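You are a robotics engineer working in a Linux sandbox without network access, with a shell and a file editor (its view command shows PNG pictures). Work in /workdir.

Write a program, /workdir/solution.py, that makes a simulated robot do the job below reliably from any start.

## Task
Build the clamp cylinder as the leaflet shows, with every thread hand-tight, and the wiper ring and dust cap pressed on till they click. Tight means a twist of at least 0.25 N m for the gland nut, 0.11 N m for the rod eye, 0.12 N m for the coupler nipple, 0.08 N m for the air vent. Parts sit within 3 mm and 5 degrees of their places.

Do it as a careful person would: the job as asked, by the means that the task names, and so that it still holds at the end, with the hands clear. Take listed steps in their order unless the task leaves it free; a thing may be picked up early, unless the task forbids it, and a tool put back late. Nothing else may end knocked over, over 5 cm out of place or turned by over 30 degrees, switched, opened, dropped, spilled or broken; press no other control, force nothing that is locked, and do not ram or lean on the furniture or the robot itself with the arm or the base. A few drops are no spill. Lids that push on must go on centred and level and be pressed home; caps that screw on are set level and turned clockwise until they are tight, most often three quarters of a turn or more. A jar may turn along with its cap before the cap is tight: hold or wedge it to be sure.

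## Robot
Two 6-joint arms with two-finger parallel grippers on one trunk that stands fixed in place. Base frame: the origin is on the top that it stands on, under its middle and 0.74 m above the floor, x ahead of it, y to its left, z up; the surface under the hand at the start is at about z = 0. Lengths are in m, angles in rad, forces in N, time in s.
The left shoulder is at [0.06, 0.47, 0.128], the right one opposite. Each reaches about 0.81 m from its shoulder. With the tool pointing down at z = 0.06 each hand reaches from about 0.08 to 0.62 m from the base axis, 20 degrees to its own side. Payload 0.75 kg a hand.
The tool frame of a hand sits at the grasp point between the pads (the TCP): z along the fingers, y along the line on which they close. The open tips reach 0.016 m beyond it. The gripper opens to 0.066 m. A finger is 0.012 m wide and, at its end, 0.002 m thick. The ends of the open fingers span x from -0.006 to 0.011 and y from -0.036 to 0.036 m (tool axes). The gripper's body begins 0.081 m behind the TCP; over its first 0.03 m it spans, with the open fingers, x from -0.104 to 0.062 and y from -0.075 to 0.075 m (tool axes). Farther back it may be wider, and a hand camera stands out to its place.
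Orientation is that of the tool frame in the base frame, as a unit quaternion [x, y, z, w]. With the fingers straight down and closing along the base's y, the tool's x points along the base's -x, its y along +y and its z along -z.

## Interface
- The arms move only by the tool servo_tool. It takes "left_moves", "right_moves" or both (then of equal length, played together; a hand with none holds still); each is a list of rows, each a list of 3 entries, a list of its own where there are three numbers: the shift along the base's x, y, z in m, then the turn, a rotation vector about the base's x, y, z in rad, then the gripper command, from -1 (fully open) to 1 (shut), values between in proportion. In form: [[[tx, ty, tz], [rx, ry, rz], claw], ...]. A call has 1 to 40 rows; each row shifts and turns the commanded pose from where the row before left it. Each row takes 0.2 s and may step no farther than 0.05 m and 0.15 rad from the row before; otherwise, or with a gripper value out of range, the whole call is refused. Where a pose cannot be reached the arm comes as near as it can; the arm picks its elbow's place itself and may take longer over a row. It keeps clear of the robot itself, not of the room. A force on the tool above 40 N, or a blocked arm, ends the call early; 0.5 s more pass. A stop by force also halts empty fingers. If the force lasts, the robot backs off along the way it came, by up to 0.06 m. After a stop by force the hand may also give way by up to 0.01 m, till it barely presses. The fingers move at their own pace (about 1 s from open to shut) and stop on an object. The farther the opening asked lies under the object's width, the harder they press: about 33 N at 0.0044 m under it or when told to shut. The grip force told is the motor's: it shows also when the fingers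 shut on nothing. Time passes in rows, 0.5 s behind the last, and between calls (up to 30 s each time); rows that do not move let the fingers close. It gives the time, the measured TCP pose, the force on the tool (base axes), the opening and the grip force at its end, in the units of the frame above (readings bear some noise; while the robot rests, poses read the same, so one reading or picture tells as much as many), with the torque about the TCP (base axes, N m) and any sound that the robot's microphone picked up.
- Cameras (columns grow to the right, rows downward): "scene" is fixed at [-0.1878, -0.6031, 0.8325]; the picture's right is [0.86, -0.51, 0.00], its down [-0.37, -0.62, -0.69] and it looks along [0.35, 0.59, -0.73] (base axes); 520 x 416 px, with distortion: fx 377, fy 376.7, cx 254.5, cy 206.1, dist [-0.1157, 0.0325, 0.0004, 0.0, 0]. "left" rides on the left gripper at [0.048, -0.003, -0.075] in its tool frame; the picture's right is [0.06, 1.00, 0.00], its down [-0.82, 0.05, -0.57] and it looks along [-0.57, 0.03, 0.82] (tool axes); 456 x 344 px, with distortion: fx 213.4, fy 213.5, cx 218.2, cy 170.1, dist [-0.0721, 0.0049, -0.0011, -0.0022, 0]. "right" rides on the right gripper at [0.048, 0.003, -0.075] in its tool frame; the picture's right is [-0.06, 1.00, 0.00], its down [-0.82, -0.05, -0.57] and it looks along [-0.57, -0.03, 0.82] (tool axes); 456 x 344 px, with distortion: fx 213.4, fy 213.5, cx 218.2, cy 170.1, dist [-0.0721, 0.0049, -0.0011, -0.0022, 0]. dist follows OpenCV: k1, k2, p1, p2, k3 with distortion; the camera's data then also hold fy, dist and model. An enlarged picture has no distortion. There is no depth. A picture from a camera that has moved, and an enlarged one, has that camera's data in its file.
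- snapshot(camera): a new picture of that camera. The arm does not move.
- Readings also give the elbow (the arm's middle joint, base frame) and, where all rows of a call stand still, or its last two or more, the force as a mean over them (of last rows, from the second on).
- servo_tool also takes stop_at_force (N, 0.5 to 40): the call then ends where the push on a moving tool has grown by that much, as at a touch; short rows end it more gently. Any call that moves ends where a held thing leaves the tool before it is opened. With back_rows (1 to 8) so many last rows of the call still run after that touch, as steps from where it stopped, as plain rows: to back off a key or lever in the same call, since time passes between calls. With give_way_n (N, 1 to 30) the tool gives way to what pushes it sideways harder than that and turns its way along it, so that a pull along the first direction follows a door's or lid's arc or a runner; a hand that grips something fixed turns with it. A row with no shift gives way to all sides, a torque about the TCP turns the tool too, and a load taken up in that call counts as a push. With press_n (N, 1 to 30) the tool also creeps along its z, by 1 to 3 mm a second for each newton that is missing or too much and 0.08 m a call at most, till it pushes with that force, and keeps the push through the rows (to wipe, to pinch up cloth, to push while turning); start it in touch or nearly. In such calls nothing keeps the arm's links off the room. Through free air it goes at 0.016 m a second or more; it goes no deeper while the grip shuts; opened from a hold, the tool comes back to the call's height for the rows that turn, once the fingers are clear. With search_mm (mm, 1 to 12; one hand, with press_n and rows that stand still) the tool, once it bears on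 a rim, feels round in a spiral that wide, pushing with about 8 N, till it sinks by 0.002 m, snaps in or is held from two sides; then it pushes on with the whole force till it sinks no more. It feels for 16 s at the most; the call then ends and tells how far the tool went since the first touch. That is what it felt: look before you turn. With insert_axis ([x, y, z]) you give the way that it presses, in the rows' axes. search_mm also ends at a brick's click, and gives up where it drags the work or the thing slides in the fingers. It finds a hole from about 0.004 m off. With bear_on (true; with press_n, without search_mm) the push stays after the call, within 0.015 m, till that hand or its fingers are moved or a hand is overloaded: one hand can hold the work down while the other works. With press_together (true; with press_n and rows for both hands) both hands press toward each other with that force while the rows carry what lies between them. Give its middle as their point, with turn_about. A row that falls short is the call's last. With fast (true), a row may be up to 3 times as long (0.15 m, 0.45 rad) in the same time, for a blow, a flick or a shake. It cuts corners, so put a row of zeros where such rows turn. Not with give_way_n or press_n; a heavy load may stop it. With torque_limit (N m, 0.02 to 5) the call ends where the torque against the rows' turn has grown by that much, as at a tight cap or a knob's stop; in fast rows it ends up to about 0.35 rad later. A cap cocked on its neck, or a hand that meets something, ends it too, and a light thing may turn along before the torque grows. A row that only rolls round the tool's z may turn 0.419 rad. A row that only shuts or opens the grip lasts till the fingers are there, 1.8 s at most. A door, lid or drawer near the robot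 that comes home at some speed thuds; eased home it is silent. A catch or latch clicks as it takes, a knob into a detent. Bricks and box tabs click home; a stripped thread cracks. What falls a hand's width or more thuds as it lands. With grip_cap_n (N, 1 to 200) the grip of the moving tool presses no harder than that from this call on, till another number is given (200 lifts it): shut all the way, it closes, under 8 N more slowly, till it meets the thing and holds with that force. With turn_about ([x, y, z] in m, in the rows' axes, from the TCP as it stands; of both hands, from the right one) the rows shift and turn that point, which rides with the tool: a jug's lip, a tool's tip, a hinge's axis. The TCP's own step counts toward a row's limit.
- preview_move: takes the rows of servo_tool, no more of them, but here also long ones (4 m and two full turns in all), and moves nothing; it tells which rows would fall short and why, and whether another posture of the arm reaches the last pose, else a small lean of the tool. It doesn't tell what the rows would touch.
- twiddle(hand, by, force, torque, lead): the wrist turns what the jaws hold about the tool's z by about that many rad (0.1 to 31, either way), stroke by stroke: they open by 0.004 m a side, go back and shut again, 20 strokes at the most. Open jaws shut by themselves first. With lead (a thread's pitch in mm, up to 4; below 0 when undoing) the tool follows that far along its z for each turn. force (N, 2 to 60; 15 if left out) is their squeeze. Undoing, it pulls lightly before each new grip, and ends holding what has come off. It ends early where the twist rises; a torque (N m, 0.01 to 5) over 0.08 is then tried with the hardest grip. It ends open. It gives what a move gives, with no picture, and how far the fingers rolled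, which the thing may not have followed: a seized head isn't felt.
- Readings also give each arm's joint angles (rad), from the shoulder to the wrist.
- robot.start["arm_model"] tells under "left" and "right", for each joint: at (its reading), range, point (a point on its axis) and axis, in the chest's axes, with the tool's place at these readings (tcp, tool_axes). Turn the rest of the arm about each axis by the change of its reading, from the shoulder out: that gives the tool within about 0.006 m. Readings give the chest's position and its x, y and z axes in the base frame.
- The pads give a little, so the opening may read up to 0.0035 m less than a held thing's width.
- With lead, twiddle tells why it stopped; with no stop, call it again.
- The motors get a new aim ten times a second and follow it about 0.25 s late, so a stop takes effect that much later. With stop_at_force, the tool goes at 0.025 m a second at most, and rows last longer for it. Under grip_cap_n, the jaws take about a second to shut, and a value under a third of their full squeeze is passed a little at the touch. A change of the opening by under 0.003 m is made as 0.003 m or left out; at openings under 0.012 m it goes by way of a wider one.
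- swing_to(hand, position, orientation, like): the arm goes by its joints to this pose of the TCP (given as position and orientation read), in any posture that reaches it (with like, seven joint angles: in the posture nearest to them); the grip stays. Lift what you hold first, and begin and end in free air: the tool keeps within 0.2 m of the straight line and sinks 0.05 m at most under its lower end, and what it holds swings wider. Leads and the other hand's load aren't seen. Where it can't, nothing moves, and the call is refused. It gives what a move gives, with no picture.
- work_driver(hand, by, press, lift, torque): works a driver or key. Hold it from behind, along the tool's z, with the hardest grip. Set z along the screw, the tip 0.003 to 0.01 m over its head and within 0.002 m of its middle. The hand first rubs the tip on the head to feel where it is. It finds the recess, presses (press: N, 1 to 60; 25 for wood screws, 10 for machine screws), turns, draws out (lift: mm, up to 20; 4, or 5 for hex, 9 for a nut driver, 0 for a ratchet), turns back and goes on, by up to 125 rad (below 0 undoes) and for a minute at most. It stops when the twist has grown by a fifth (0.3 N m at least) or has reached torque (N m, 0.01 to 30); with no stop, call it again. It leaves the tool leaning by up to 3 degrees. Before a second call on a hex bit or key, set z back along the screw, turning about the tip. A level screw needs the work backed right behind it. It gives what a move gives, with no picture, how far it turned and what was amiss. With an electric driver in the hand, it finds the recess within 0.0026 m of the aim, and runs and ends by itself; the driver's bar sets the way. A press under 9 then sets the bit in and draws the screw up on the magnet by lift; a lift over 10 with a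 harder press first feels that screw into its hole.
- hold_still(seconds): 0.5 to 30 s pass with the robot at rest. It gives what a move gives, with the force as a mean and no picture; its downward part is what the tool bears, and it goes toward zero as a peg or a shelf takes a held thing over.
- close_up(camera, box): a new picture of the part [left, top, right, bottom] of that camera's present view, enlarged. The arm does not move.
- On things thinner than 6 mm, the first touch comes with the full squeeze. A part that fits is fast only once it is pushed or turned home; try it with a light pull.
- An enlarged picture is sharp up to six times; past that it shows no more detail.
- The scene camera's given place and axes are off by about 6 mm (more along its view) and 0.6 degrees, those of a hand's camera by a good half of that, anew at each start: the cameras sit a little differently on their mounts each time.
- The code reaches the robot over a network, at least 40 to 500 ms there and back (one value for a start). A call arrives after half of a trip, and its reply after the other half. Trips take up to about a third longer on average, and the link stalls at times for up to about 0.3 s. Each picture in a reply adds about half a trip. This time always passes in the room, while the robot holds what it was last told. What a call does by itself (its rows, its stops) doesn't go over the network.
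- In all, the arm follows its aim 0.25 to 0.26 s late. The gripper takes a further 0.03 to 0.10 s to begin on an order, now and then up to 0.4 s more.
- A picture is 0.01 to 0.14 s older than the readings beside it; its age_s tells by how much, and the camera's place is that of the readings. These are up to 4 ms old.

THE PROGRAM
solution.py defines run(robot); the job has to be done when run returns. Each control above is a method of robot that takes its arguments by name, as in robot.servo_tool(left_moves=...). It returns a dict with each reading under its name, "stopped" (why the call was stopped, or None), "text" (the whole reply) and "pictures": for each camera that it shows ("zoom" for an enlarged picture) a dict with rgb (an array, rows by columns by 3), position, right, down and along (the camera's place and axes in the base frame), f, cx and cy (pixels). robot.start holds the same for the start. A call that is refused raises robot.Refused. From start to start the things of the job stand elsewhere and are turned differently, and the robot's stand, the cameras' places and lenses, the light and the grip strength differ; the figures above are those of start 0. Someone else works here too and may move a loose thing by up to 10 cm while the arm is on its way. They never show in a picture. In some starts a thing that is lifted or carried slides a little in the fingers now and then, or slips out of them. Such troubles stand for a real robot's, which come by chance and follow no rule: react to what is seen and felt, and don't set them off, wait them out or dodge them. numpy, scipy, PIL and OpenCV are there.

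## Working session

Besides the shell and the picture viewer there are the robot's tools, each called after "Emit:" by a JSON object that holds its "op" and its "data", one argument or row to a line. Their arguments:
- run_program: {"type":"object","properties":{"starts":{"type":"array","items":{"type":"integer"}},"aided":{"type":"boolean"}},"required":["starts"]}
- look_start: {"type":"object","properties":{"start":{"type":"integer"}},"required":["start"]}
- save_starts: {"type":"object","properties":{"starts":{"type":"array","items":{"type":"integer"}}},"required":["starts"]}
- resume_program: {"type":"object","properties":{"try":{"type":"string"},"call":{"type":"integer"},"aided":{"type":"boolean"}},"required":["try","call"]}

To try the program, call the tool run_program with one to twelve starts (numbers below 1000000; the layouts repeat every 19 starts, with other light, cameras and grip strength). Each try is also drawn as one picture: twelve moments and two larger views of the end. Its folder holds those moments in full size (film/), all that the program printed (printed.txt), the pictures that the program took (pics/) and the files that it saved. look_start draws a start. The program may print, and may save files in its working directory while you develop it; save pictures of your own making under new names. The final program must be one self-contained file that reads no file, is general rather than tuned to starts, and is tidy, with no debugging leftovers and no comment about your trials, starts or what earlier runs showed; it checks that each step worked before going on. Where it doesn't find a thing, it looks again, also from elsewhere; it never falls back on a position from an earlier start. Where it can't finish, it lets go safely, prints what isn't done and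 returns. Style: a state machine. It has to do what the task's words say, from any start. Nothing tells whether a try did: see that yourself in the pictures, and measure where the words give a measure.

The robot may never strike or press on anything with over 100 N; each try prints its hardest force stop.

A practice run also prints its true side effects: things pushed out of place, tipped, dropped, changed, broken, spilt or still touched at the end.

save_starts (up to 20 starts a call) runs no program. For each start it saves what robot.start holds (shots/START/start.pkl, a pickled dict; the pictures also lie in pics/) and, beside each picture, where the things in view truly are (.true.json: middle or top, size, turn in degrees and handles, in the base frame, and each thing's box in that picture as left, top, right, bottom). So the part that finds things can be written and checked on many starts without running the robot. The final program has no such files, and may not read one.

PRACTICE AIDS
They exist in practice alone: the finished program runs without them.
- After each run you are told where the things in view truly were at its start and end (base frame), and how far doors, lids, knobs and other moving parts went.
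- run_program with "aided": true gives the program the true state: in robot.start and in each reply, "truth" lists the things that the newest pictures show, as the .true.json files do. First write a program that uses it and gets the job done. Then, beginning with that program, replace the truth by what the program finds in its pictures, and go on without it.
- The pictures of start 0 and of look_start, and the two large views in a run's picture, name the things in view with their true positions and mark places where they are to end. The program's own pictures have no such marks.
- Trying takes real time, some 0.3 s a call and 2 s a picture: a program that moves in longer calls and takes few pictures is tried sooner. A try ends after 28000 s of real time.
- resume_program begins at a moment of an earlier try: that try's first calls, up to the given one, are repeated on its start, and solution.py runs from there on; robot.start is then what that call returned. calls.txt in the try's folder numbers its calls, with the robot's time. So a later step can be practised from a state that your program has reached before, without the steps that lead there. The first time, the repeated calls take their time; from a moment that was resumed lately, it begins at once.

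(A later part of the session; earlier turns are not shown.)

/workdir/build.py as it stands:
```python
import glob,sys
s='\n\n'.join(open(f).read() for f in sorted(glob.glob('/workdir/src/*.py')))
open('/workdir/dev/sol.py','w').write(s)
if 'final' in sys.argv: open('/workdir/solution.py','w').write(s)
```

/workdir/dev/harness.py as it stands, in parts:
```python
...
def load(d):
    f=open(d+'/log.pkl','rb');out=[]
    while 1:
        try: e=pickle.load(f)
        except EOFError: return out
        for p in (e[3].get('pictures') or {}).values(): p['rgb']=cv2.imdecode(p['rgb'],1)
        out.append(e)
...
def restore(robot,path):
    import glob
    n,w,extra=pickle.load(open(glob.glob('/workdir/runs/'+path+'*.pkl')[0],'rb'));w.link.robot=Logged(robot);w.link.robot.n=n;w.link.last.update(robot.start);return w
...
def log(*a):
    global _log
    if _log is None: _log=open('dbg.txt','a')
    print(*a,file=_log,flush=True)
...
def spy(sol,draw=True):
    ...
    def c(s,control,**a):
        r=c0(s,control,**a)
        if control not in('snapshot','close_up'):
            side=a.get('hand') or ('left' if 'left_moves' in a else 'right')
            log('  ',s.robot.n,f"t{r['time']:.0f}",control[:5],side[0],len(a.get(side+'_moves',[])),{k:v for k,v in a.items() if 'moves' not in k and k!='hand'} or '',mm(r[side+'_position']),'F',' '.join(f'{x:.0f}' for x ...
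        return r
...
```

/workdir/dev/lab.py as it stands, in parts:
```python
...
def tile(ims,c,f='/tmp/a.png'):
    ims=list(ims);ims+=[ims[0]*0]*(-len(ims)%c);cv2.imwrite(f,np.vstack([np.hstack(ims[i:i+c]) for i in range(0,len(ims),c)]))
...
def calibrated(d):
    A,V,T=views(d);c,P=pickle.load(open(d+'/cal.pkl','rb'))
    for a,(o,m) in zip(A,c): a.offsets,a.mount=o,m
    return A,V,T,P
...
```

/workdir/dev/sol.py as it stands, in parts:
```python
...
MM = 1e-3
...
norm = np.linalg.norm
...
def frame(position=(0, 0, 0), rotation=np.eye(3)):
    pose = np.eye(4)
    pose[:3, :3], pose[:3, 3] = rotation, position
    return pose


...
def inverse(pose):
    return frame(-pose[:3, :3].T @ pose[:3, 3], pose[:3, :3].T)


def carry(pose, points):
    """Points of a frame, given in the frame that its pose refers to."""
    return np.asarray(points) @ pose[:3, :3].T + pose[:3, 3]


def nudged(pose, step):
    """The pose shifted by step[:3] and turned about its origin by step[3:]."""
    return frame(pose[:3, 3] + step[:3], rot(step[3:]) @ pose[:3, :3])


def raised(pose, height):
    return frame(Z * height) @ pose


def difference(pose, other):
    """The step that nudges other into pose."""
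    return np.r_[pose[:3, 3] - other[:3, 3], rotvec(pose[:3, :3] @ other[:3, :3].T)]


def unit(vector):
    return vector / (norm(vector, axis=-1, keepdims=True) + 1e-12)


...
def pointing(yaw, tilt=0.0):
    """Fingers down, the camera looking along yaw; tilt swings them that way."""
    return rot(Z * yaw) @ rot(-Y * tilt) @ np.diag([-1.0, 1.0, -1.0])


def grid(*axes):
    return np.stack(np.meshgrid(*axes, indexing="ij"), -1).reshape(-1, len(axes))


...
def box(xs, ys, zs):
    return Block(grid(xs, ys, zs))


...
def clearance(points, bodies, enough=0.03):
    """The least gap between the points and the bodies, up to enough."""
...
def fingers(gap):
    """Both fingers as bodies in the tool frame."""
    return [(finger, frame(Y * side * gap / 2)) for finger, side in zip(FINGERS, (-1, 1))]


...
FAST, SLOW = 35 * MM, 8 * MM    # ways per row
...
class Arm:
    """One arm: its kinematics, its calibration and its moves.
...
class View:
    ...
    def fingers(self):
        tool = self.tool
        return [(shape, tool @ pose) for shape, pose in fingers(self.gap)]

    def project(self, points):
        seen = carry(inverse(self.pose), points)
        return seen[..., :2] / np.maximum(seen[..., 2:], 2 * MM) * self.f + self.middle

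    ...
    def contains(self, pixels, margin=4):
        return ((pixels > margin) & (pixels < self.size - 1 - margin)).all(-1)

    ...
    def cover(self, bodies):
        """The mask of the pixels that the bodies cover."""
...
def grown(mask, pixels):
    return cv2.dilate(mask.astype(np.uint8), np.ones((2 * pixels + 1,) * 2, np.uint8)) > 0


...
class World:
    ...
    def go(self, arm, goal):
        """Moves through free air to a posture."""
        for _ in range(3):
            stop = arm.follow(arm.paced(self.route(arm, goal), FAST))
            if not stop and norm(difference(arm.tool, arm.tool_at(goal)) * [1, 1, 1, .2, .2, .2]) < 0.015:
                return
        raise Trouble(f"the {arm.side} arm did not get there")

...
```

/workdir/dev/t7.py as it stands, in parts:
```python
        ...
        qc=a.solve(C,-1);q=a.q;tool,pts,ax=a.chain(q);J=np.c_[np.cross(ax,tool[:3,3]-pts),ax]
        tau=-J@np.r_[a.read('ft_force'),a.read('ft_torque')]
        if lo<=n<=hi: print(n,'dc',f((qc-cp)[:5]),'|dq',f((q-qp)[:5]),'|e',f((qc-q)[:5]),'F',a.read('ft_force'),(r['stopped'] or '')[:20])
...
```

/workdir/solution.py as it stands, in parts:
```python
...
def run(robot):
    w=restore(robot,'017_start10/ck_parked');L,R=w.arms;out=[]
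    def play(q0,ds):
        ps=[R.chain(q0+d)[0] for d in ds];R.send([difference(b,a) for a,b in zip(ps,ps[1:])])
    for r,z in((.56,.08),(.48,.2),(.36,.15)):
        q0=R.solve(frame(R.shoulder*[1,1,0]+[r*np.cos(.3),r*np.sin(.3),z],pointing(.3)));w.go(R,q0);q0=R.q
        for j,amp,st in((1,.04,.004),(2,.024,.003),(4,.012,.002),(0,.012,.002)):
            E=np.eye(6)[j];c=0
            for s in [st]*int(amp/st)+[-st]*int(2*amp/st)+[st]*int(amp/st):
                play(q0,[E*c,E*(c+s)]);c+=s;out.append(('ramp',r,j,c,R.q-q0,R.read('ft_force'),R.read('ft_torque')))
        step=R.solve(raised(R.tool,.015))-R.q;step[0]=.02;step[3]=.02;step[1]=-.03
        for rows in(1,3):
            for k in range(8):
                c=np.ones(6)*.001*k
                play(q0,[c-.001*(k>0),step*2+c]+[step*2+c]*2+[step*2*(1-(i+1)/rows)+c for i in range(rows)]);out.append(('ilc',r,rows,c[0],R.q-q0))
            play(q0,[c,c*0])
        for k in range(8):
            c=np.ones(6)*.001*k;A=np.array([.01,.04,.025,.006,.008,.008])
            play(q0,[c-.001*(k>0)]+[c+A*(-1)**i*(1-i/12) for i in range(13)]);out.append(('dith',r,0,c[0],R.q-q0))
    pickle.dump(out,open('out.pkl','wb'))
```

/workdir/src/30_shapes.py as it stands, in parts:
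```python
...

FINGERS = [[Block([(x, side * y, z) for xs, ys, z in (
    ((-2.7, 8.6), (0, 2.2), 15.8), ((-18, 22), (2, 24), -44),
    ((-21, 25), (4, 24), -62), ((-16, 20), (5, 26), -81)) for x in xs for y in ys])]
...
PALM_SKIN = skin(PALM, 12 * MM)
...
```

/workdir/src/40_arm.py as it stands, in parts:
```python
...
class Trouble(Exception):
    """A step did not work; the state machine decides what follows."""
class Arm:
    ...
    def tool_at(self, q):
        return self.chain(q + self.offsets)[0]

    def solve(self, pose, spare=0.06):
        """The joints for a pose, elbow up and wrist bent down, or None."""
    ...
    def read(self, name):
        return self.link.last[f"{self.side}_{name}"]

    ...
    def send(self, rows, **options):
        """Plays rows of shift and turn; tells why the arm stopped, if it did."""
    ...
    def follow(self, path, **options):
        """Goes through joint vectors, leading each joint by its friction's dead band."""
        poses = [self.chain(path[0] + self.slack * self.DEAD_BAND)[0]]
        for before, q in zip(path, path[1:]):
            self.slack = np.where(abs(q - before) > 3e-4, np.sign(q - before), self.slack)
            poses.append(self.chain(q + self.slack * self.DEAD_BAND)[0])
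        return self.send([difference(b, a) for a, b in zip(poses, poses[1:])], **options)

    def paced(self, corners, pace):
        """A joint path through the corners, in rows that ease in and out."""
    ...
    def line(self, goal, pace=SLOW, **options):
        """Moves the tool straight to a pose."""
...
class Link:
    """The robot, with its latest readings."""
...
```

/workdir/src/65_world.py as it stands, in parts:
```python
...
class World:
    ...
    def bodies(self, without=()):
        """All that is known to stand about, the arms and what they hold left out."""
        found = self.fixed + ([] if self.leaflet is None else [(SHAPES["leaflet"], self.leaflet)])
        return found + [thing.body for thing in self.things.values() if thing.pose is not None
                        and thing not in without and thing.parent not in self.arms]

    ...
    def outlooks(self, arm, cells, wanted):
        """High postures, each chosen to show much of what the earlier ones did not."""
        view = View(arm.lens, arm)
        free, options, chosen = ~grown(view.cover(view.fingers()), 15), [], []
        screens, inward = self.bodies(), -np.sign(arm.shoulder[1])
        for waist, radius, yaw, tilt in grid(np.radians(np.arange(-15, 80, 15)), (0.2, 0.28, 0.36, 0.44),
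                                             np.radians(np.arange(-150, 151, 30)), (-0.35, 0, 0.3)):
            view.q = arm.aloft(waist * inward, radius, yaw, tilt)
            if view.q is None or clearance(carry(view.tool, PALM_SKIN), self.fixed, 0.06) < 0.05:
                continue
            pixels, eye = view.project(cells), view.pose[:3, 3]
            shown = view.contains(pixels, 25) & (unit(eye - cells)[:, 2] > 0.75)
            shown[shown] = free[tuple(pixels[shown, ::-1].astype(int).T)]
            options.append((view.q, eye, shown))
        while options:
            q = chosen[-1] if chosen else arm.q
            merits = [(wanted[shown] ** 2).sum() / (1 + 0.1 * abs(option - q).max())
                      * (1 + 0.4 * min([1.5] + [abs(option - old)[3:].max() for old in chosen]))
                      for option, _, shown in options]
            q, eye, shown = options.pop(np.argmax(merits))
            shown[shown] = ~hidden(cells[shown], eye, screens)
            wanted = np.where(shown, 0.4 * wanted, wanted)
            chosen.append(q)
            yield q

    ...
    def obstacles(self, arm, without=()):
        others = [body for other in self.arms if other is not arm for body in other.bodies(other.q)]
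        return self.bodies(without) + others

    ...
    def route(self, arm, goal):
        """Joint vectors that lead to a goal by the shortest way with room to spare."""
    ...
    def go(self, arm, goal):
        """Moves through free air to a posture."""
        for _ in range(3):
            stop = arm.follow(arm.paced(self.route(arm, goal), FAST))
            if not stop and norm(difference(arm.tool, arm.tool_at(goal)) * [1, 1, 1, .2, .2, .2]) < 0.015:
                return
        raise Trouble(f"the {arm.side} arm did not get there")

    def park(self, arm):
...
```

Emit:
{"op": "resume_program", "data": {
  "try": "017_start10",
  "call": 149
}}

```text
start 10: the program crashed; ended at 262 s after 3 calls; force stops 3, the hardest at 60 N; side effects: none; picture: runs/019_start10/film.png
truly, at the start (base frame, m): cylinder body middle [0.217, 0.006, 0.056], turned -89.0 degrees; piston rod middle [0.222, 0.146, 0.08], turned 176.0 degrees; stop tube middle [0.087, 0.164, 0.015], turned 129.0 degrees; return spring middle [0.172, 0.371, 0.027], turned 107.0 degrees; guide bush middle [0.299, -0.049, 0.011], turned 89.0 degrees; rod seal middle [0.121, -0.048, 0.004], turned 141.0 degrees; coupler nipple middle [0.096, -0.103, 0.011], turned 107.0 degrees; air vent middle [0.273, -0.387, 0.009], turned 112.0 degrees; dust cap middle [0.317, -0.176, 0.011], turned -98.0 degrees; gland nut middle [0.13, -0.338, 0.02], turned 80.0 degrees; wiper ring middle [0.226, -0.198, 0.006], turned 82.0 degrees; rod eye middle [0.233, -0.125, 0.011], turned -57.0 degrees; leaflet middle [0.453, 0.107, 0.133], turned -95.0 degrees; fitting holder middle [0.1, -0.225, 0.01], turned -90.0 degrees
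truly, at the end (base frame, m): cylinder body middle [0.217, 0.006, 0.056], turned -89.0 degrees; piston rod middle [0.217, 0.017, 0.104], turned 162.0 degrees; stop tube middle [0.216, 0.017, 0.059], turned 94.0 degrees; return spring middle [0.217, 0.017, 0.071], turned 78.0 degrees; guide bush middle [0.299, -0.049, 0.011], turned 89.0 degrees; rod seal middle [0.121, -0.048, 0.004], turned 141.0 degrees; coupler nipple middle [0.096, -0.103, 0.011], turned 107.0 degrees; air vent middle [0.273, -0.387, 0.009], turned 112.0 degrees; dust cap middle [0.317, -0.176, 0.011], turned -98.0 degrees; gland nut middle [0.13, -0.338, 0.02], turned 80.0 degrees; wiper ring middle [0.226, -0.198, 0.006], turned 82.0 degrees; rod eye middle [0.233, -0.125, 0.011], turned -57.0 degrees; leaflet middle [0.453, 0.107, 0.133], turned -95.0 degrees
Traceback (most recent call last):
  File "solution.py", line 8, in run
    q0=R.solve(frame(R.shoulder*[1,1,0]+[r*np.cos(.3),r*np.sin(.3),z],pointing(.3)));w.go(R,q0);q0=R.q
                                                                                     ~~~~^^^^^^
  File "/workdir/dev/sol.py", line 1212, in go
    raise Trouble(f"the {arm.side} arm did not get there")
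sol.Trouble: the right arm did not get there
```

```bash
cd /workdir/dev && python3 - <<'E'
from harness import *
for e in load('/workdir/runs/019_start10')[1:]:
    print(e[0],len(e[2]['right_moves']),e[3]['right_position'],e[3]['right_ft_force'],e[3]['right_joint angles'],e[3]['stopped'],e[3]['text'].split('\n')[-1][:200])
E
```

```text
150 15 [0.5337, -0.3739, 0.1738] [-1.4, 1.0, 0.7] [0.18, 0.48, 0.0, 1.07, 0.049, 1.632, 0.031] stopped in row 13 (right hand): the force on the tool passed its limit at 56 N (the readings are from after the stop); the commanded pose is now the measured one stopped in row 13 (right hand): the force on the tool passed its limit at 56 N (the readings are from after the stop); the commanded pose is now the measured one
151 6 [0.5331, -0.3735, 0.1744] [-2.8, -0.9, -1.4] [0.182, 0.482, 0.0, 1.063, 0.047, 1.642, 0.042] stopped in row 3 (right hand): the force on the tool passed its limit at 50 N (the readings are from after the stop); the commanded pose is now the measured one stopped in row 3 (right hand): the force on the tool passed its limit at 50 N (the readings are from after the stop); the commanded pose is now the measured one
152 6 [0.5325, -0.3732, 0.1751] [-4.9, 0.1, 2.2] [0.187, 0.485, 0.0, 1.056, 0.038, 1.653, 0.052] stopped in row 3 (right hand): the force on the tool passed its limit at 60 N (the readings are from after the stop); the commanded pose is now the measured one stopped in row 3 (right hand): the force on the tool passed its limit at 60 N (the readings are from after the stop); the commanded pose is now the measured one
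```

View /workdir/runs/019_start10/film.png

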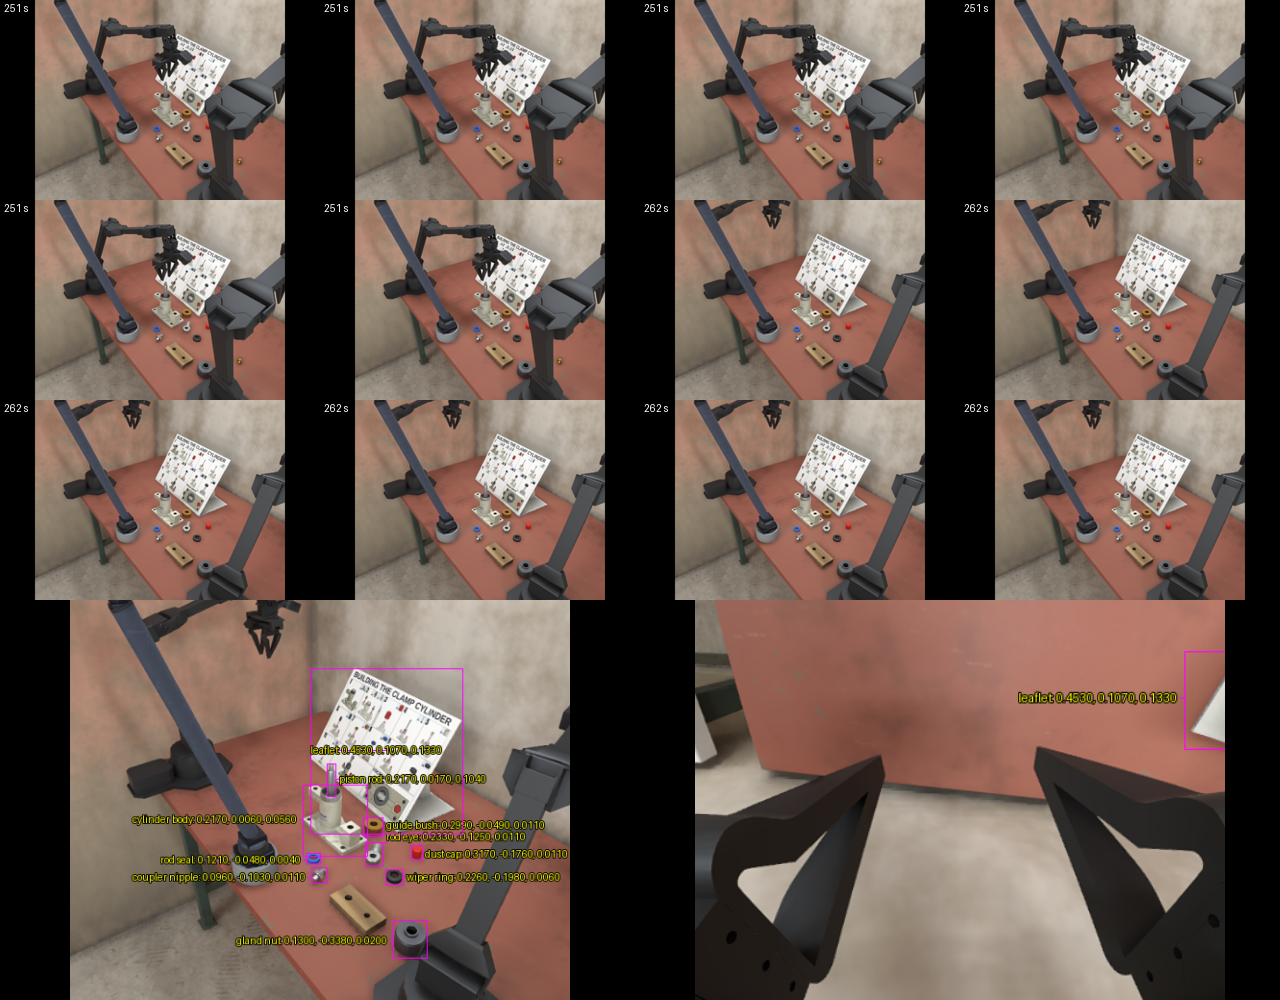

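```bash
cd /workdir/dev && cat > t8.py <<'E'
from lab import *
ims=[]
for d in sorted(glob.glob('../runs/01[123]_*'))[:8]:
    A,V,T,P=calibrated(d)
    xs,ys=np.arange(.9,-.3,-.004),np.arange(.9,-.9,-.004);cells=grid(xs,ys,[0.])
    acc=np.zeros((len(cells),3));n=np.zeros(len(cells))
    for v in V:
        if v.zoom: continue
        px=v.project(cells);ins=v.contains(px)&(carry(inverse(v.pose),cells)[:,2]>.05);u,w=px[ins].round().astype(int).T
        ok=~grown(v.cover(v.fingers()),8)[w,u]&(v.rgb[w,u].max(1)>70);i=np.flatnonzero(ins)[ok];acc[i]+=v.rgb[w,u][ok];n[i]+=1
    im=(acc/np.maximum(n,1)[:,None]).reshape(len(xs),-1,3).astype(np.uint8)[:,:,::-1].copy()
    for x in(0,.6,.7): cv2.line(im,(0,int((.9-x)/.004)),(449,int((.9-x)/.004)),(255,255,0),1)
    for y in(-.6,.6,-.7,.7): cv2.line(im,(int((.9-y)/.004),0),(int((.9-y)/.004),299),(255,255,0),1)
    ims.append(im)
tile(ims[:6],3)
E
python3 t8.py
```

```text
(no output)
```

View /tmp/a.png

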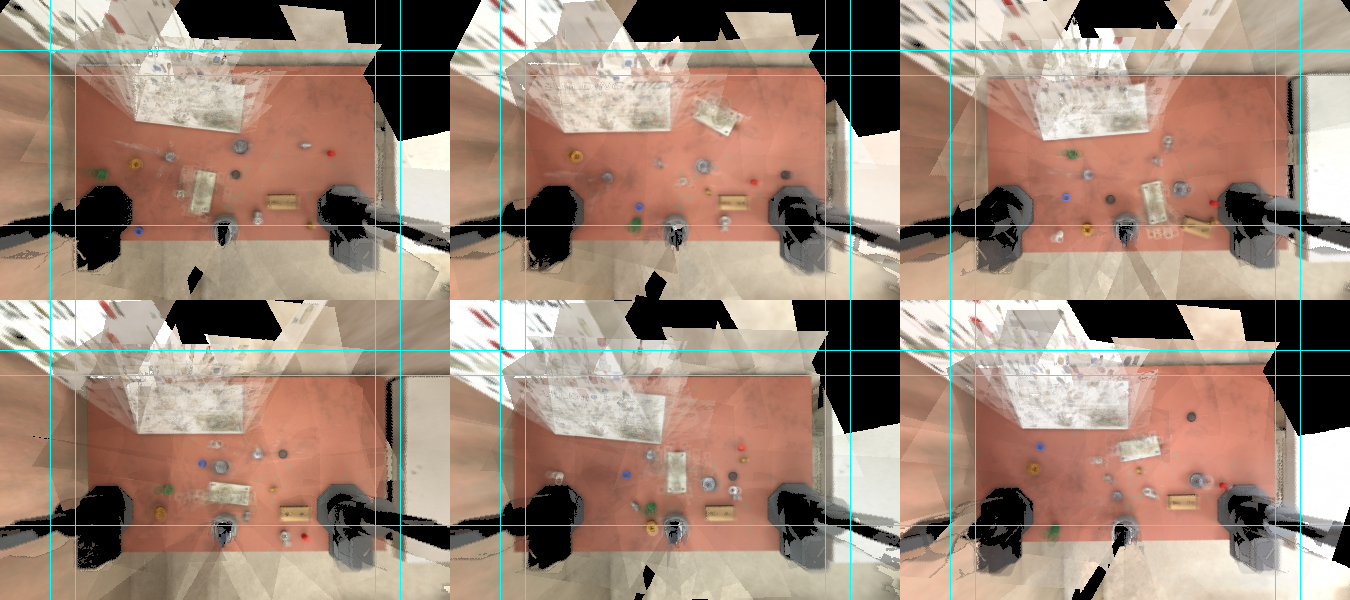

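```bash
cd /workdir && python3 - <<'E'
def sub(f,a,b):
    s=open(f).read(); assert a in s,(f,a); open(f,'w').write(s.replace(a,b))
sub('src/30_shapes.py','''
FINGERS =''','''WALLS = ([box((595, 700), (-700, 700), (0, 700)), box((-100, 700), (575, 700), (0, 700)),
          box((-100, 700), (-700, -600), (0, 700))], np.eye(4))

FINGERS =''')
sub('src/65_world.py',"return self.bodies(without) + others","return self.bodies(without) + others + [WALLS]")
sub('src/65_world.py',"""            if view.q is None or clearance(carry(view.tool, PALM_SKIN), self.fixed, 0.06) < 0.05:
""","""            if view.q is None or clearance(carry(view.tool, PALM_SKIN), self.fixed, 0.06) < 0.05 \\
                    or clearance(carry(view.tool, PALM_SKIN), [WALLS]) < 0.02:
""")
sub('src/65_world.py',"""            stop = arm.follow(arm.paced(self.route(arm, goal), FAST))
            if not stop and norm(difference(arm.tool, arm.tool_at(goal)) * [1, 1, 1, .2, .2, .2]) < 0.015:
""","""            stop = arm.follow(arm.paced(self.route(arm, goal), FAST))
            if stop:
                raise Trouble(stop)
            if norm(difference(arm.tool, arm.tool_at(goal)) * [1, 1, 1, .2, .2, .2]) < 0.025:
""")
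sub('solution.py',"((.56,.08),","((.55,.14),")
sub('solution.py',"[r*np.cos(.3),r*np.sin(.3),z],pointing(.3)","[r*np.cos(1.42),r*np.sin(1.42),z],pointing(1.42)")
sub('dev/harness.py',"('time','left_','right_',","('time','left','right',")
E
python3 build.py
```

```text
(no output)
```

Emit:
{"op": "resume_program", "data": {
  "try": "017_start10",
  "call": 149
}}

```text
start 10: the program crashed; ended at 373 s after 122 calls; force stops 0; side effects: none; picture: runs/020_start10/film.png
truly, at the start (base frame, m): cylinder body middle [0.217, 0.006, 0.056], turned -89.0 degrees; piston rod middle [0.222, 0.146, 0.08], turned 176.0 degrees; stop tube middle [0.087, 0.164, 0.015], turned 129.0 degrees; return spring middle [0.172, 0.371, 0.027], turned 107.0 degrees; guide bush middle [0.299, -0.049, 0.011], turned 89.0 degrees; rod seal middle [0.121, -0.048, 0.004], turned 141.0 degrees; coupler nipple middle [0.096, -0.103, 0.011], turned 107.0 degrees; air vent middle [0.273, -0.387, 0.009], turned 112.0 degrees; dust cap middle [0.317, -0.176, 0.011], turned -98.0 degrees; gland nut middle [0.13, -0.338, 0.02], turned 80.0 degrees; wiper ring middle [0.226, -0.198, 0.006], turned 82.0 degrees; rod eye middle [0.233, -0.125, 0.011], turned -57.0 degrees; leaflet middle [0.453, 0.107, 0.133], turned -95.0 degrees; fitting holder middle [0.1, -0.225, 0.01], turned -90.0 degrees
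truly, at the end (base frame, m): cylinder body middle [0.217, 0.006, 0.056], turned -89.0 degrees; piston rod middle [0.217, 0.017, 0.104], turned 162.0 degrees; stop tube middle [0.216, 0.017, 0.059], turned 94.0 degrees; return spring middle [0.217, 0.017, 0.071], turned 78.0 degrees; guide bush middle [0.299, -0.049, 0.011], turned 89.0 degrees; rod seal middle [0.121, -0.048, 0.004], turned 141.0 degrees; coupler nipple middle [0.096, -0.103, 0.011], turned 107.0 degrees; air vent middle [0.273, -0.387, 0.009], turned 112.0 degrees; dust cap middle [0.317, -0.176, 0.011], turned -98.0 degrees; gland nut middle [0.13, -0.338, 0.02], turned 80.0 degrees; wiper ring middle [0.226, -0.198, 0.006], turned 82.0 degrees; rod eye middle [0.233, -0.125, 0.011], turned -57.0 degrees; leaflet middle [0.453, 0.107, 0.133], turned -95.0 degrees; fitting holder middle [0.1, -0.225, 0.01], turned -90.0 degrees
Traceback (most recent call last):
  File "solution.py", line 17, in run
    play(q0,[c-.001*(k>0),step*2+c]+[step*2+c]*2+[step*2*(1-(i+1)/rows)+c for i in range(rows)]);out.append(('ilc',r,rows,c[0],R.q-q0))
    ~~~~^^^^^^^^^^^^^^^^^^^^^^^^^^^^^^^^^^^^^^^^^^^^^^^^^^^^^^^^^^^^^^^^^^^^^^^^^^^^^^^^^^^^^^^^
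  File "solution.py", line 6, in play
    ps=[R.chain(q0+d)[0] for d in ds];R.send([difference(b,a) for a,b in zip(ps,ps[1:])])
                                      ~~~~~~^^^^^^^^^^^^^^^^^^^^^^^^^^^^^^^^^^^^^^^^^^^^^
  File "/workdir/dev/sol.py", line 475, in send
    reply = self.link.call("servo_tool", **{f"{self.side}_moves": moves}, **options)
  File "/workdir/dev/sol.py", line 544, in call
    reply = getattr(self.robot, control)(**arguments)
  File "/workdir/dev/harness.py", line 14, in f
    r=getattr(s._r,name)(**a);s.n+=1;s.put(name,a,r);return r
Refused: row 1 steps farther than a row can; nothing moved
```

```bash
cd /workdir && sed -i 's/step=R.solve(raised(R.tool,.015))-R.q;step\[0\]=.02;step\[3\]=.02;step\[1\]=-.03/step=np.array([.012,-.03,.02,.01,.01,.01])/' solution.py && cd dev && python3 - <<'E'
from lab import *
L=load('../runs/015_start10')[:1]+load('../runs/020_start10')[1:]
lk=Link(types.SimpleNamespace(start=L[0][3]));a=Arm(lk,'right');Q=[]
for n,name,arg,r in L[1:]:
    lk.last.update(r);Q.append(a.q)
Q=np.array(Q[-121:]);Q=(Q-Q[0])*1e3;i=1
for j,amp,st in((1,.04,.004),(2,.024,.003),(4,.012,.002),(0,.012,.002)):
    ss=[st]*int(amp/st)+[-st]*int(2*amp/st)+[st]*int(amp/st);c=np.cumsum(ss)*1e3
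    print('joint',j);print(' c ',' '.join(f'{x:3.0f}' for x in c))
    for k in (0,1,2,4): print(f' q{k}',' '.join(f'{x:3.0f}' for x in Q[i:i+len(c),k]))
    i+=len(c)
E
```

```text
joint 1
 c    4   8  12  16  20  24  28  32  36  40  36  32  28  24  20  16  12   8   4   0  -4  -8 -12 -16 -20 -24 -28 -32 -36 -40 -36 -32 -28 -24 -20 -16 -12  -8  -4   0
 q0   0  -0  -1  -1  -1  -1  -1  -0  -0  -0   1   2   1   1   1   1   1   1   1   1   1   1   1   2   1   1   1   1   1   1   1   1   1   1   1   1   1   1   1   1
 q1  -2  -8  -9  -8  -9  -8  -8  -2  -0  -0   6   6  10  11  11  11  10  10  -1  -1 -14 -14 -14 -15 -20 -22 -27 -27 -36 -37 -37 -37 -39 -39 -39 -39 -39 -40 -31 -30
 q2   8  30  13  16  22  21  28  25  23  37  23  19  -3   1   5   7   8   6  13  14  22  12  -6  -3   5  -2   4  -3   4   4   2   5  25   7   7   8  16  21   9  17
 q4  -7 -23  -6 -13 -13 -15 -25 -14 -18 -30 -11  -9   4  -1  -9  -4  -8  -2 -14  -8 -18  -7   1  -4  -6  -6 -10   3 -12  -4  -8 -13 -24  -6 -12  -5 -16 -13  -4 -14
joint 2
 c    3   6   9  12  15  18  21  24  21  18  15  12   9   6   3   0  -3  -6  -9 -12 -15 -18 -21 -24 -21 -18 -15 -12  -9  -6  -3  -0
 q0   1   1   1   1   1   1   1   1   1   1   1   1   1   1   2   2   2   1   1   1   1   2   1   1   1   1   1   1   1   1   1   1
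 q1 -30 -30 -30 -30 -30 -30 -25 -24 -21 -17 -16 -16 -16 -16 -17 -16 -17 -16 -17 -17 -17 -16 -14 -14 -15 -15 -13 -14 -14 -14 -14 -14
 q2  20  21  22  26  30  39  28  27  25  14  16  12  16  16   5  10  11   4   4   1  -3 -22 -27 -29 -24 -17 -16  -6  -3  -3   3  17
 q4 -18 -19  -9 -14 -17 -23  -3  -7  -3   5  -5   3 -10  -8  -0 -13 -14  -4  -7  -6 -10   3   5   3  -6 -11  -8 -11 -14  -3  -9 -15
joint 4
 c    2   4   6   8  10  12  10   8   6   4   2   0  -2  -4  -6  -8 -10 -12 -10  -8  -6  -4  -2   0
 q0   1   1   1   1   2   2   2   2   2   2   2   2   2   2   2   2   2   2   2   2   2   2   2   2
 q1 -13 -14 -14 -14 -14 -14 -13 -13 -14 -13 -14 -14 -14 -14 -14 -14 -14 -14 -14 -14 -13 -14 -13 -14
 q2  19   6   4   4   9  10  12  12  12  12   5   5   5   5   0   1   1   1   1   1   7   8  19  16
 q4 -18   3   0   2  -1  -2  -4  -4  -1  -5   1  -6  -6  -6 -12 -13 -13  -9 -11 -11 -16 -17 -21  -8
joint 0
 c    2   4   6   8  10  12  10   8   6   4   2   0  -2  -4  -6  -8 -10 -12 -10  -8  -6  -4  -2   0
 q0   2   4   7   8  10  10  10  10  10  10  10  10   8   5   5   3   0  -2  -2  -2  -2  -2  -2  -1
 q1 -14 -14 -15 -15 -14 -14 -14 -14 -14 -14 -14 -14 -13 -14 -14 -13 -13 -14 -14 -13 -13 -14 -14 -14
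 q2  14  11  11  11  11  11  11   9   8   7   9   9  12  11  10   5   5   5   5   5   5   5  -3  -3
 q4  -8  -7  -7  -8 -10 -10 -10  -6  -6  -7 -11 -11 -11  -5  -5  -4  -7  -6  -6  -4  -7  -9   2   3
```

Emit:
{"op": "resume_program", "data": {
  "try": "017_start10",
  "call": 149
}}

```text
start 10: the program crashed; ended at 403 s after 140 calls; force stops 0; side effects: none; picture: runs/021_start10/film.png
truly, at the start (base frame, m): cylinder body middle [0.217, 0.006, 0.056], turned -89.0 degrees; piston rod middle [0.222, 0.146, 0.08], turned 176.0 degrees; stop tube middle [0.087, 0.164, 0.015], turned 129.0 degrees; return spring middle [0.172, 0.371, 0.027], turned 107.0 degrees; guide bush middle [0.299, -0.049, 0.011], turned 89.0 degrees; rod seal middle [0.121, -0.048, 0.004], turned 141.0 degrees; coupler nipple middle [0.096, -0.103, 0.011], turned 107.0 degrees; air vent middle [0.273, -0.387, 0.009], turned 112.0 degrees; dust cap middle [0.317, -0.176, 0.011], turned -98.0 degrees; gland nut middle [0.13, -0.338, 0.02], turned 80.0 degrees; wiper ring middle [0.226, -0.198, 0.006], turned 82.0 degrees; rod eye middle [0.233, -0.125, 0.011], turned -57.0 degrees; leaflet middle [0.453, 0.107, 0.133], turned -95.0 degrees; fitting holder middle [0.1, -0.225, 0.01], turned -90.0 degrees
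truly, at the end (base frame, m): cylinder body middle [0.217, 0.006, 0.056], turned -89.0 degrees; piston rod middle [0.217, 0.017, 0.104], turned 162.0 degrees; stop tube middle [0.216, 0.017, 0.059], turned 94.0 degrees; return spring middle [0.217, 0.017, 0.071], turned 78.0 degrees; guide bush middle [0.299, -0.049, 0.011], turned 89.0 degrees; rod seal middle [0.121, -0.048, 0.004], turned 141.0 degrees; coupler nipple middle [0.096, -0.103, 0.011], turned 107.0 degrees; air vent middle [0.273, -0.387, 0.009], turned 112.0 degrees; dust cap middle [0.317, -0.176, 0.011], turned -98.0 degrees; gland nut middle [0.13, -0.338, 0.02], turned 80.0 degrees; wiper ring middle [0.226, -0.198, 0.006], turned 82.0 degrees; rod eye middle [0.233, -0.125, 0.011], turned -57.0 degrees; leaflet middle [0.453, 0.107, 0.133], turned -95.0 degrees; fitting holder middle [0.1, -0.225, 0.01], turned -90.0 degrees
Traceback (most recent call last):
  File "solution.py", line 21, in run
    play(q0,[c-.001*(k>0)]+[c+A*(-1)**i*(1-i/12) for i in range(13)]);out.append(('dith',r,0,c[0],R.q-q0))
    ~~~~^^^^^^^^^^^^^^^^^^^^^^^^^^^^^^^^^^^^^^^^^^^^^^^^^^^^^^^^^^^^^
  File "solution.py", line 6, in play
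    ps=[R.chain(q0+d)[0] for d in ds];R.send([difference(b,a) for a,b in zip(ps,ps[1:])])
                                      ~~~~~~^^^^^^^^^^^^^^^^^^^^^^^^^^^^^^^^^^^^^^^^^^^^^
  File "/workdir/dev/sol.py", line 475, in send
    reply = self.link.call("servo_tool", **{f"{self.side}_moves": moves}, **options)
  File "/workdir/dev/sol.py", line 544, in call
    reply = getattr(self.robot, control)(**arguments)
  File "/workdir/dev/harness.py", line 14, in f
    r=getattr(s._r,name)(**a);s.n+=1;s.put(name,a,r);return r
Refused: row 2 steps farther than a row can; nothing moved
```

```bash
cd /workdir/dev && cat > t9.py <<'E'
from lab import *
import matplotlib;matplotlib.use('Agg');import matplotlib.pyplot as plt
L=load('../runs/015_start10')[:1]+load('../runs/'+sys.argv[1])[1:]
lk=Link(types.SimpleNamespace(start=L[0][3]));a=Arm(lk,'right');D=[];C=None
for n,name,arg,r in L[1:]:
    lk.last.update(r)
    if C is None: C=a.tool;C0=C;u=unit((C[:3,3]-a.shoulder)*[1,1,0]);t=np.cross(Z,u)
    else:
        for m in arg['right_moves']: C=nudged(C,np.r_[m[0],m[1]])
    f=lambda P:(lambda d:[d[:3]@u,d[2],d[3:]@t,d[:3]@t])(difference(P,C0))
    F=np.array(a.read('ft_force'));qc=a.solve(C,-1)
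    D.append(np.r_[np.array(f(C))*1e3,np.array(f(a.tool))*1e3,F@u,F[2],np.array(a.read('ft_torque'))@t,F@t,a.q*1e3,qc*1e3 if qc is not None else [np.nan]*6])
D=np.array(D);fig,ax=plt.subplots(4,2,figsize=(15,10))
for k,nm in enumerate(['radial','z','pitch','tang']):
    ax[k,0].plot(D[:,k],'.-');ax[k,0].plot(D[:,4+k],'.-');ax[k,0].plot(D[:,8+k]*(1 if k!=2 else 50),'k:');ax[k,0].set_title(nm);ax[k,0].grid()
    j=[1,2,4,0][k];ax[k,1].plot(D[:,18+j],'.-');ax[k,1].plot(D[:,12+j],'.-');ax[k,1].set_title(f'q{j}');ax[k,1].grid()
plt.tight_layout();plt.savefig('/tmp/a.png',dpi=90)
E
python3 t9.py 021_start10
```

```text
Traceback (most recent call last):
  File "/workdir/dev/t9.py", line 2, in <module>
    import matplotlib;matplotlib.use('Agg');import matplotlib.pyplot as plt
    ^^^^^^^^^^^^^^^^^
ModuleNotFoundError: No module named 'matplotlib'
```

View /tmp/a.png

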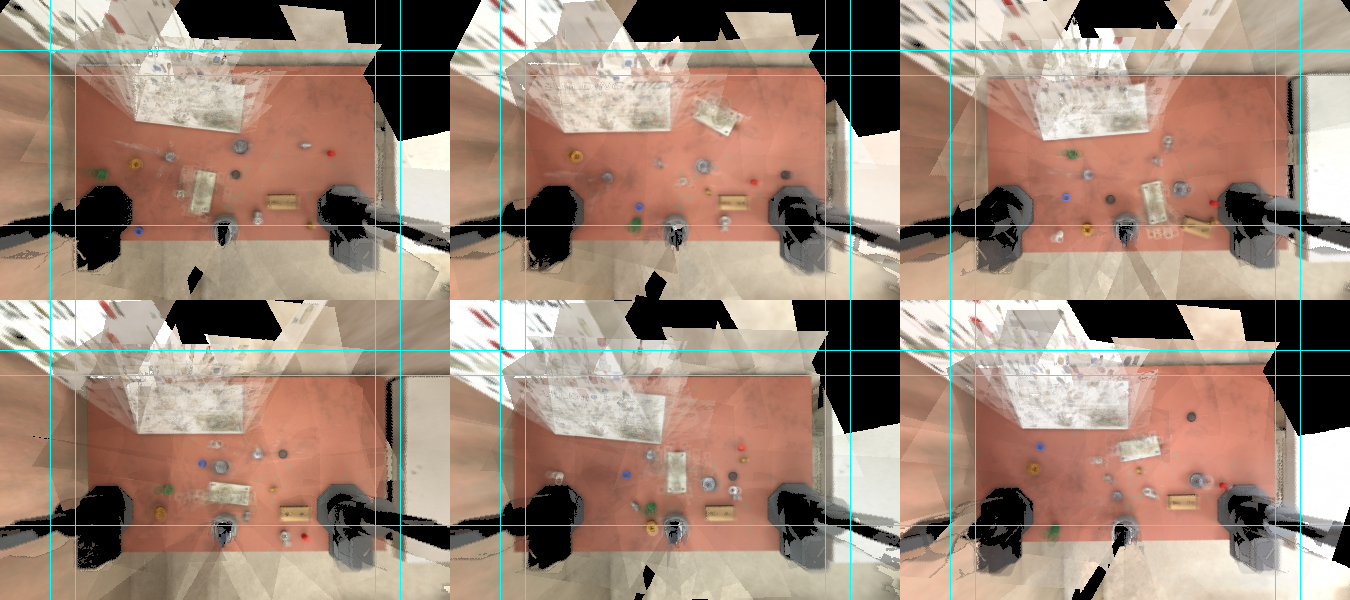

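```bash
cd /workdir/dev && cat >> lab.py <<'E'
def plot(curves,title,W=700,H=240):
    im=np.full((H,W,3),255,np.uint8);A=np.concatenate([c for c in curves]);lo,hi=np.nanmin(A),np.nanmax(A)+1e-9
    st=10**np.floor(np.log10((hi-lo)/1.5));y=lambda v:int(H-8-(v-lo)/(hi-lo)*(H-24))
    for g in np.arange(np.ceil(lo/st)*st,hi,st): cv2.line(im,(0,y(g)),(W,y(g)),(220,220,220));cv2.putText(im,f'{g:g}',(0,y(g)),0,.35,(0,0,0))
    for c,col in zip(curves,[(255,0,0),(0,0,255),(0,150,0),(0,0,0)]):
        p=[(int(30+i*(W-35)/len(c)),y(v)) for i,v in enumerate(c) if np.isfinite(v)]
        cv2.polylines(im,[np.array(p)],False,col,1,cv2.LINE_AA)
        for q in p: cv2.circle(im,q,1,col,-1)
    cv2.putText(im,title,(W//2,12),0,.5,(0,0,0));return im
E
python3 - <<'E'
s=open('t9.py').read()
s=s.replace("import matplotlib;matplotlib.use('Agg');import matplotlib.pyplot as plt\n","")
s=s[:s.index("D=np.array(D)")]+'''D=np.array(D);ims=[]
for k,nm in enumerate(['radial','z','pitch','tang']):
    j=[1,2,4,0][k];ims+=[plot([D[:,k],D[:,4+k],D[:,8+k]*(1 if k!=2 else 50)],nm),plot([D[:,18+j],D[:,12+j]],f'q{j}')]
tile(ims,2)
'''
open('t9.py','w').write(s)
E
python3 t9.py 021_start10
```

```text
(no output)
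```

View /tmp/a.png

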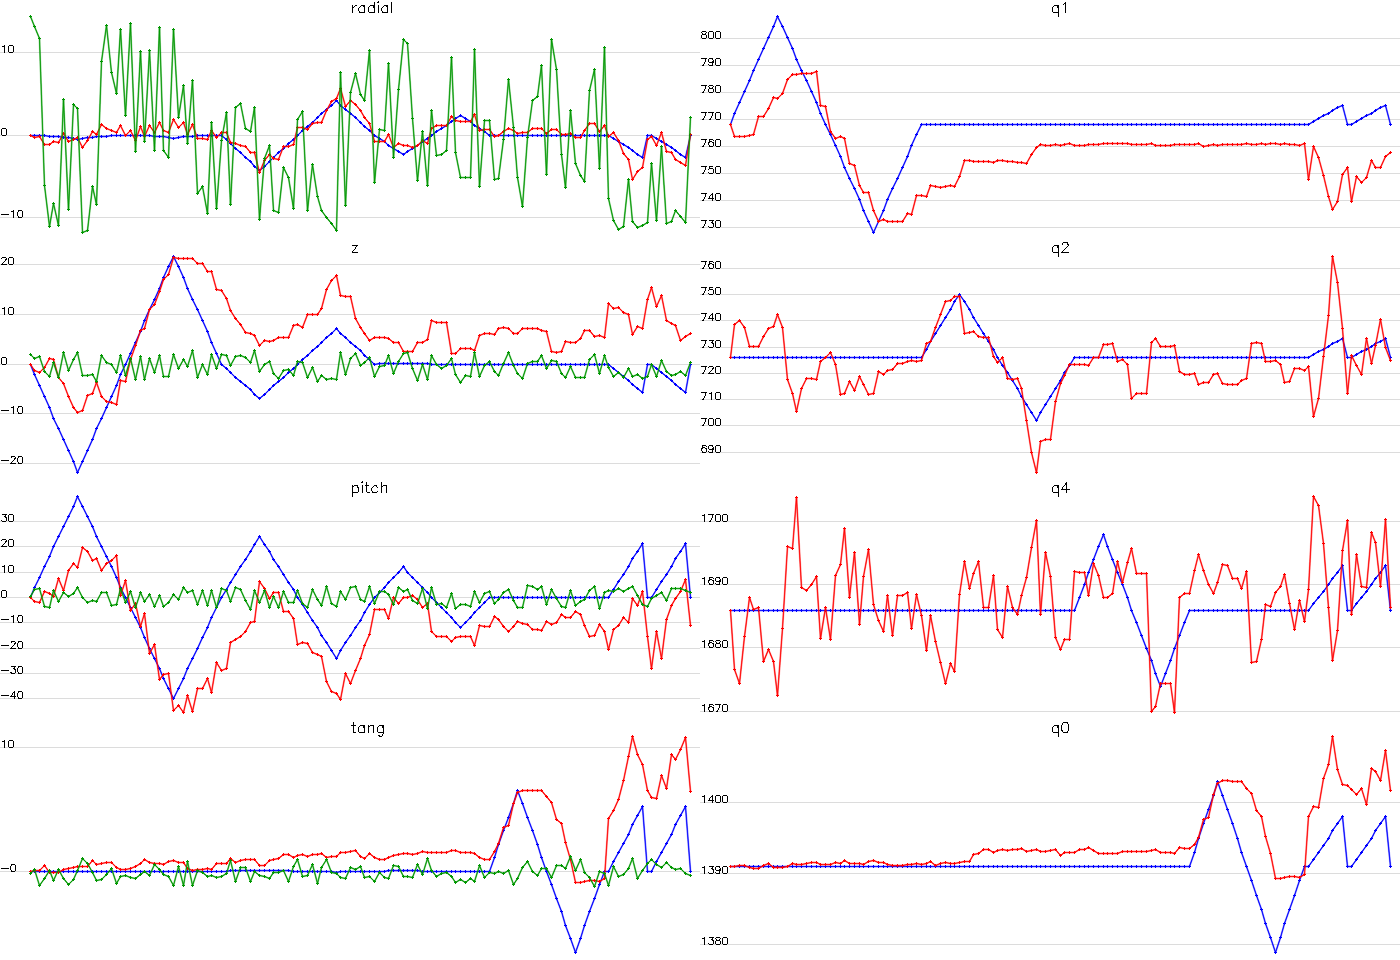

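```bash
cd /workdir && cat > solution.py <<'E'
import sys; sys.path.insert(0,'/workdir/dev')
from exp import *
def run(robot):
    w=restore(robot,'017_start10/ck_parked');L,R=w.arms
    r,z=.55,.14
    w.go(R,R.solve(frame(R.shoulder*[1,1,0]+[r*np.cos(1.42),r*np.sin(1.42),z],pointing(1.42))))
    x=np.r_[X,0,0,0]*MM;o=np.zeros(6);roll=np.r_[0,0,0,Z]
    for name,rows,opt in(('0',[o],{}),('.001',[x*.001],{}),('.01',[x*.01],{}),('.1',[x*.1],{}),('.4',[x*.4],{}),('roll.01',[roll*.01],{}),('10x.1',[x*.1]*10,{}),('1+5still',[x]+[o]*5,{}),('1 saf',[x],{'stop_at_force':30}),('1 fast',[x],{'fast':True}),('still10',[o]*10,{}),('grip',[o],{})):
        Q=[];F=[]
        for k in range(10):
            if name=='grip': R.claw=-1+.3*(k%2)
            R.send([r*(-1)**k for r in rows],**opt);Q.append(R.q*1e3);F.append(R.read('ft_force')[1])
        Q=np.array(Q);log(name,'q2',' '.join(f'{v:.0f}' for v in Q[:,2]-726),'| q4',' '.join(f'{v:.0f}' for v in Q[:,4]-1686),'| F',' '.join(f'{v:.0f}' for v in F))
E
```

```text
(no output)
```

Emit:
{"op": "resume_program", "data": {
  "try": "017_start10",
  "call": 149
}}

```text
start 10: the program ran to its end; ended at 420 s after 121 calls; force stops 0; side effects: none; picture: runs/022_start10/film.png
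truly, at the start (base frame, m): cylinder body middle [0.217, 0.006, 0.056], turned -89.0 degrees; piston rod middle [0.222, 0.146, 0.08], turned 176.0 degrees; stop tube middle [0.087, 0.164, 0.015], turned 129.0 degrees; return spring middle [0.172, 0.371, 0.027], turned 107.0 degrees; guide bush middle [0.299, -0.049, 0.011], turned 89.0 degrees; rod seal middle [0.121, -0.048, 0.004], turned 141.0 degrees; coupler nipple middle [0.096, -0.103, 0.011], turned 107.0 degrees; air vent middle [0.273, -0.387, 0.009], turned 112.0 degrees; dust cap middle [0.317, -0.176, 0.011], turned -98.0 degrees; gland nut middle [0.13, -0.338, 0.02], turned 80.0 degrees; wiper ring middle [0.226, -0.198, 0.006], turned 82.0 degrees; rod eye middle [0.233, -0.125, 0.011], turned -57.0 degrees; leaflet middle [0.453, 0.107, 0.133], turned -95.0 degrees; fitting holder middle [0.1, -0.225, 0.01], turned -90.0 degrees
truly, at the end (base frame, m): cylinder body middle [0.217, 0.006, 0.056], turned -89.0 degrees; piston rod middle [0.217, 0.017, 0.104], turned 162.0 degrees; stop tube middle [0.216, 0.017, 0.059], turned 94.0 degrees; return spring middle [0.217, 0.017, 0.071], turned 78.0 degrees; guide bush middle [0.299, -0.049, 0.011], turned 89.0 degrees; rod seal middle [0.121, -0.048, 0.004], turned 141.0 degrees; coupler nipple middle [0.096, -0.103, 0.011], turned 107.0 degrees; air vent middle [0.273, -0.387, 0.009], turned 112.0 degrees; dust cap middle [0.317, -0.176, 0.011], turned -98.0 degrees; gland nut middle [0.13, -0.338, 0.02], turned 80.0 degrees; wiper ring middle [0.226, -0.198, 0.006], turned 82.0 degrees; rod eye middle [0.233, -0.125, 0.011], turned -57.0 degrees; leaflet middle [0.453, 0.107, 0.133], turned -95.0 degrees; fitting holder middle [0.1, -0.225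, 0.01], turned -90.0 degrees
```

```bash
cd /workdir && cat runs/022*/dbg.txt
```

```text
0 q2 7 7 7 7 7 7 7 7 7 7 | q4 -5 -5 -5 -5 -5 -5 -5 -5 -5 -5 | F 13 13 13 14 13 12 13 13 13 14
.001 q2 7 7 7 7 7 7 7 7 7 7 | q4 -5 -5 -5 -5 -5 -5 -5 -5 -5 -5 | F 13 13 13 14 14 13 12 13 13 14
.01 q2 7 7 7 7 7 7 7 7 7 7 | q4 -5 -5 -5 -5 -5 -5 -5 -5 -5 -5 | F 13 13 13 14 14 13 13 13 13 14
.1 q2 8 8 7 7 7 7 7 7 7 7 | q4 -4 -3 -5 -5 -5 -5 -5 -5 -2 -2 | F 5 -2 11 4 4 4 4 3 -0 -1
.4 q2 7 7 7 7 7 7 7 7 7 7 | q4 -2 -2 -2 -2 -2 -2 -2 -2 -2 -2 | F -0 -3 -3 -3 -2 -4 -3 -3 -3 -2
roll.01 q2 -4 -6 -5 -10 -10 -3 -3 -3 -3 -3 | q4 6 -3 4 2 9 -5 3 0 -2 -4 | F -6 10 -4 6 -3 9 -2 6 8 9
10x.1 q2 6 -2 4 4 5 -2 11 11 7 7 | q4 -7 -4 -9 -8 -4 -5 -10 -8 -5 -4 | F 4 9 12 5 2 11 8 -1 -3 -3
1+5still q2 6 6 6 6 6 4 4 4 4 4 | q4 -4 -6 -6 -6 -6 -3 -3 -6 -6 -6 | F 3 9 8 8 2 -2 3 7 9 7
1 saf q2 4 4 4 4 4 4 4 5 5 6 | q4 -6 -5 -6 -6 -4 -4 -4 -8 -6 -6 | F 0 8 1 8 -4 -4 2 11 1 3
1 fast q2 6 6 5 6 5 5 5 6 6 6 | q4 -4 -4 -3 -4 -3 -3 -3 -6 -4 -6 | F -2 -2 3 -2 3 3 3 8 -4 8
still10 q2 6 6 6 6 6 6 6 6 6 6 | q4 -6 -6 -6 -6 -6 -6 -6 -6 -6 -6 | F 8 8 8 9 8 8 8 8 8 9
grip q2 6 6 5 5 4 4 4 4 4 4 | q4 -6 -2 3 -3 3 -4 -3 -3 -1 0 | F 8 6 -3 6 -4 4 0 0 1 0
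```

```bash
cd /workdir && cat > solution.py <<'E'
import sys; sys.path.insert(0,'/workdir/dev')
from exp import *
def run(robot):
    w=restore(robot,'017_start10/ck_parked');L,R=w.arms;rng=np.random.default_rng(0);DB=Arm.DEAD_BAND.copy()
    for r,z in((.53,.12),(.42,.2)):
      G=frame(R.shoulder*[1,1,0]+[r*np.cos(1.42),r*np.sin(1.42),z],pointing(1.42));w.go(R,R.solve(raised(G,.03)))
      u=np.array([np.cos(1.42),np.sin(1.42),0]);t=np.cross(Z,u);B=np.array([u,t,Z])
      def miss(G): d=difference(R.tool,G);return np.r_[B@d[:3],d[3:]@t,d[3:]@u]*1e3
      for S in range(4):
        M=[]
        for trial in range(8):
            R.line(nudged(G,np.r_[rng.uniform(-.015,.015,2),.04,0,0,0]),.02);R.line(G);m=[miss(G)]
            for it in range(5):
                d=difference(G,R.tool)
                if S in(0,1,3):
                    s=d[:3]*(1 if S!=3 else .6)
                    if S==1:
                        s=s-t*(s@t)*(abs(s@t)<.0004)
                        if abs(s@t)>1e-4: sg=np.sign(s@t);s=s+t*(sg-R.slack[0])*.003*r;R.slack[0]=sg
                    R.send([np.r_[s,0,0,0]])
                else:
                    Arm.DEAD_BAND=DB*[.8,.5,.5,0,0,0];q=R.q;R.follow([q,R.solve(G,0)]);Arm.DEAD_BAND=DB
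                m.append(miss(G))
            R.send([np.r_[0,0,-.004,0,0,0]]*2);m.append(miss(raised(G,-.008)));M.append(m)
        M=np.array(M);log('r',r,'S',S)
        for k,nm in enumerate(['rad','tan','z','pitch','side']): log('   ',nm,np.sqrt((M[:,:,k]**2).mean(0)).round(1),'last mean',M[:,-1,k].mean().round(1))
E
```

```text
(no output)
```

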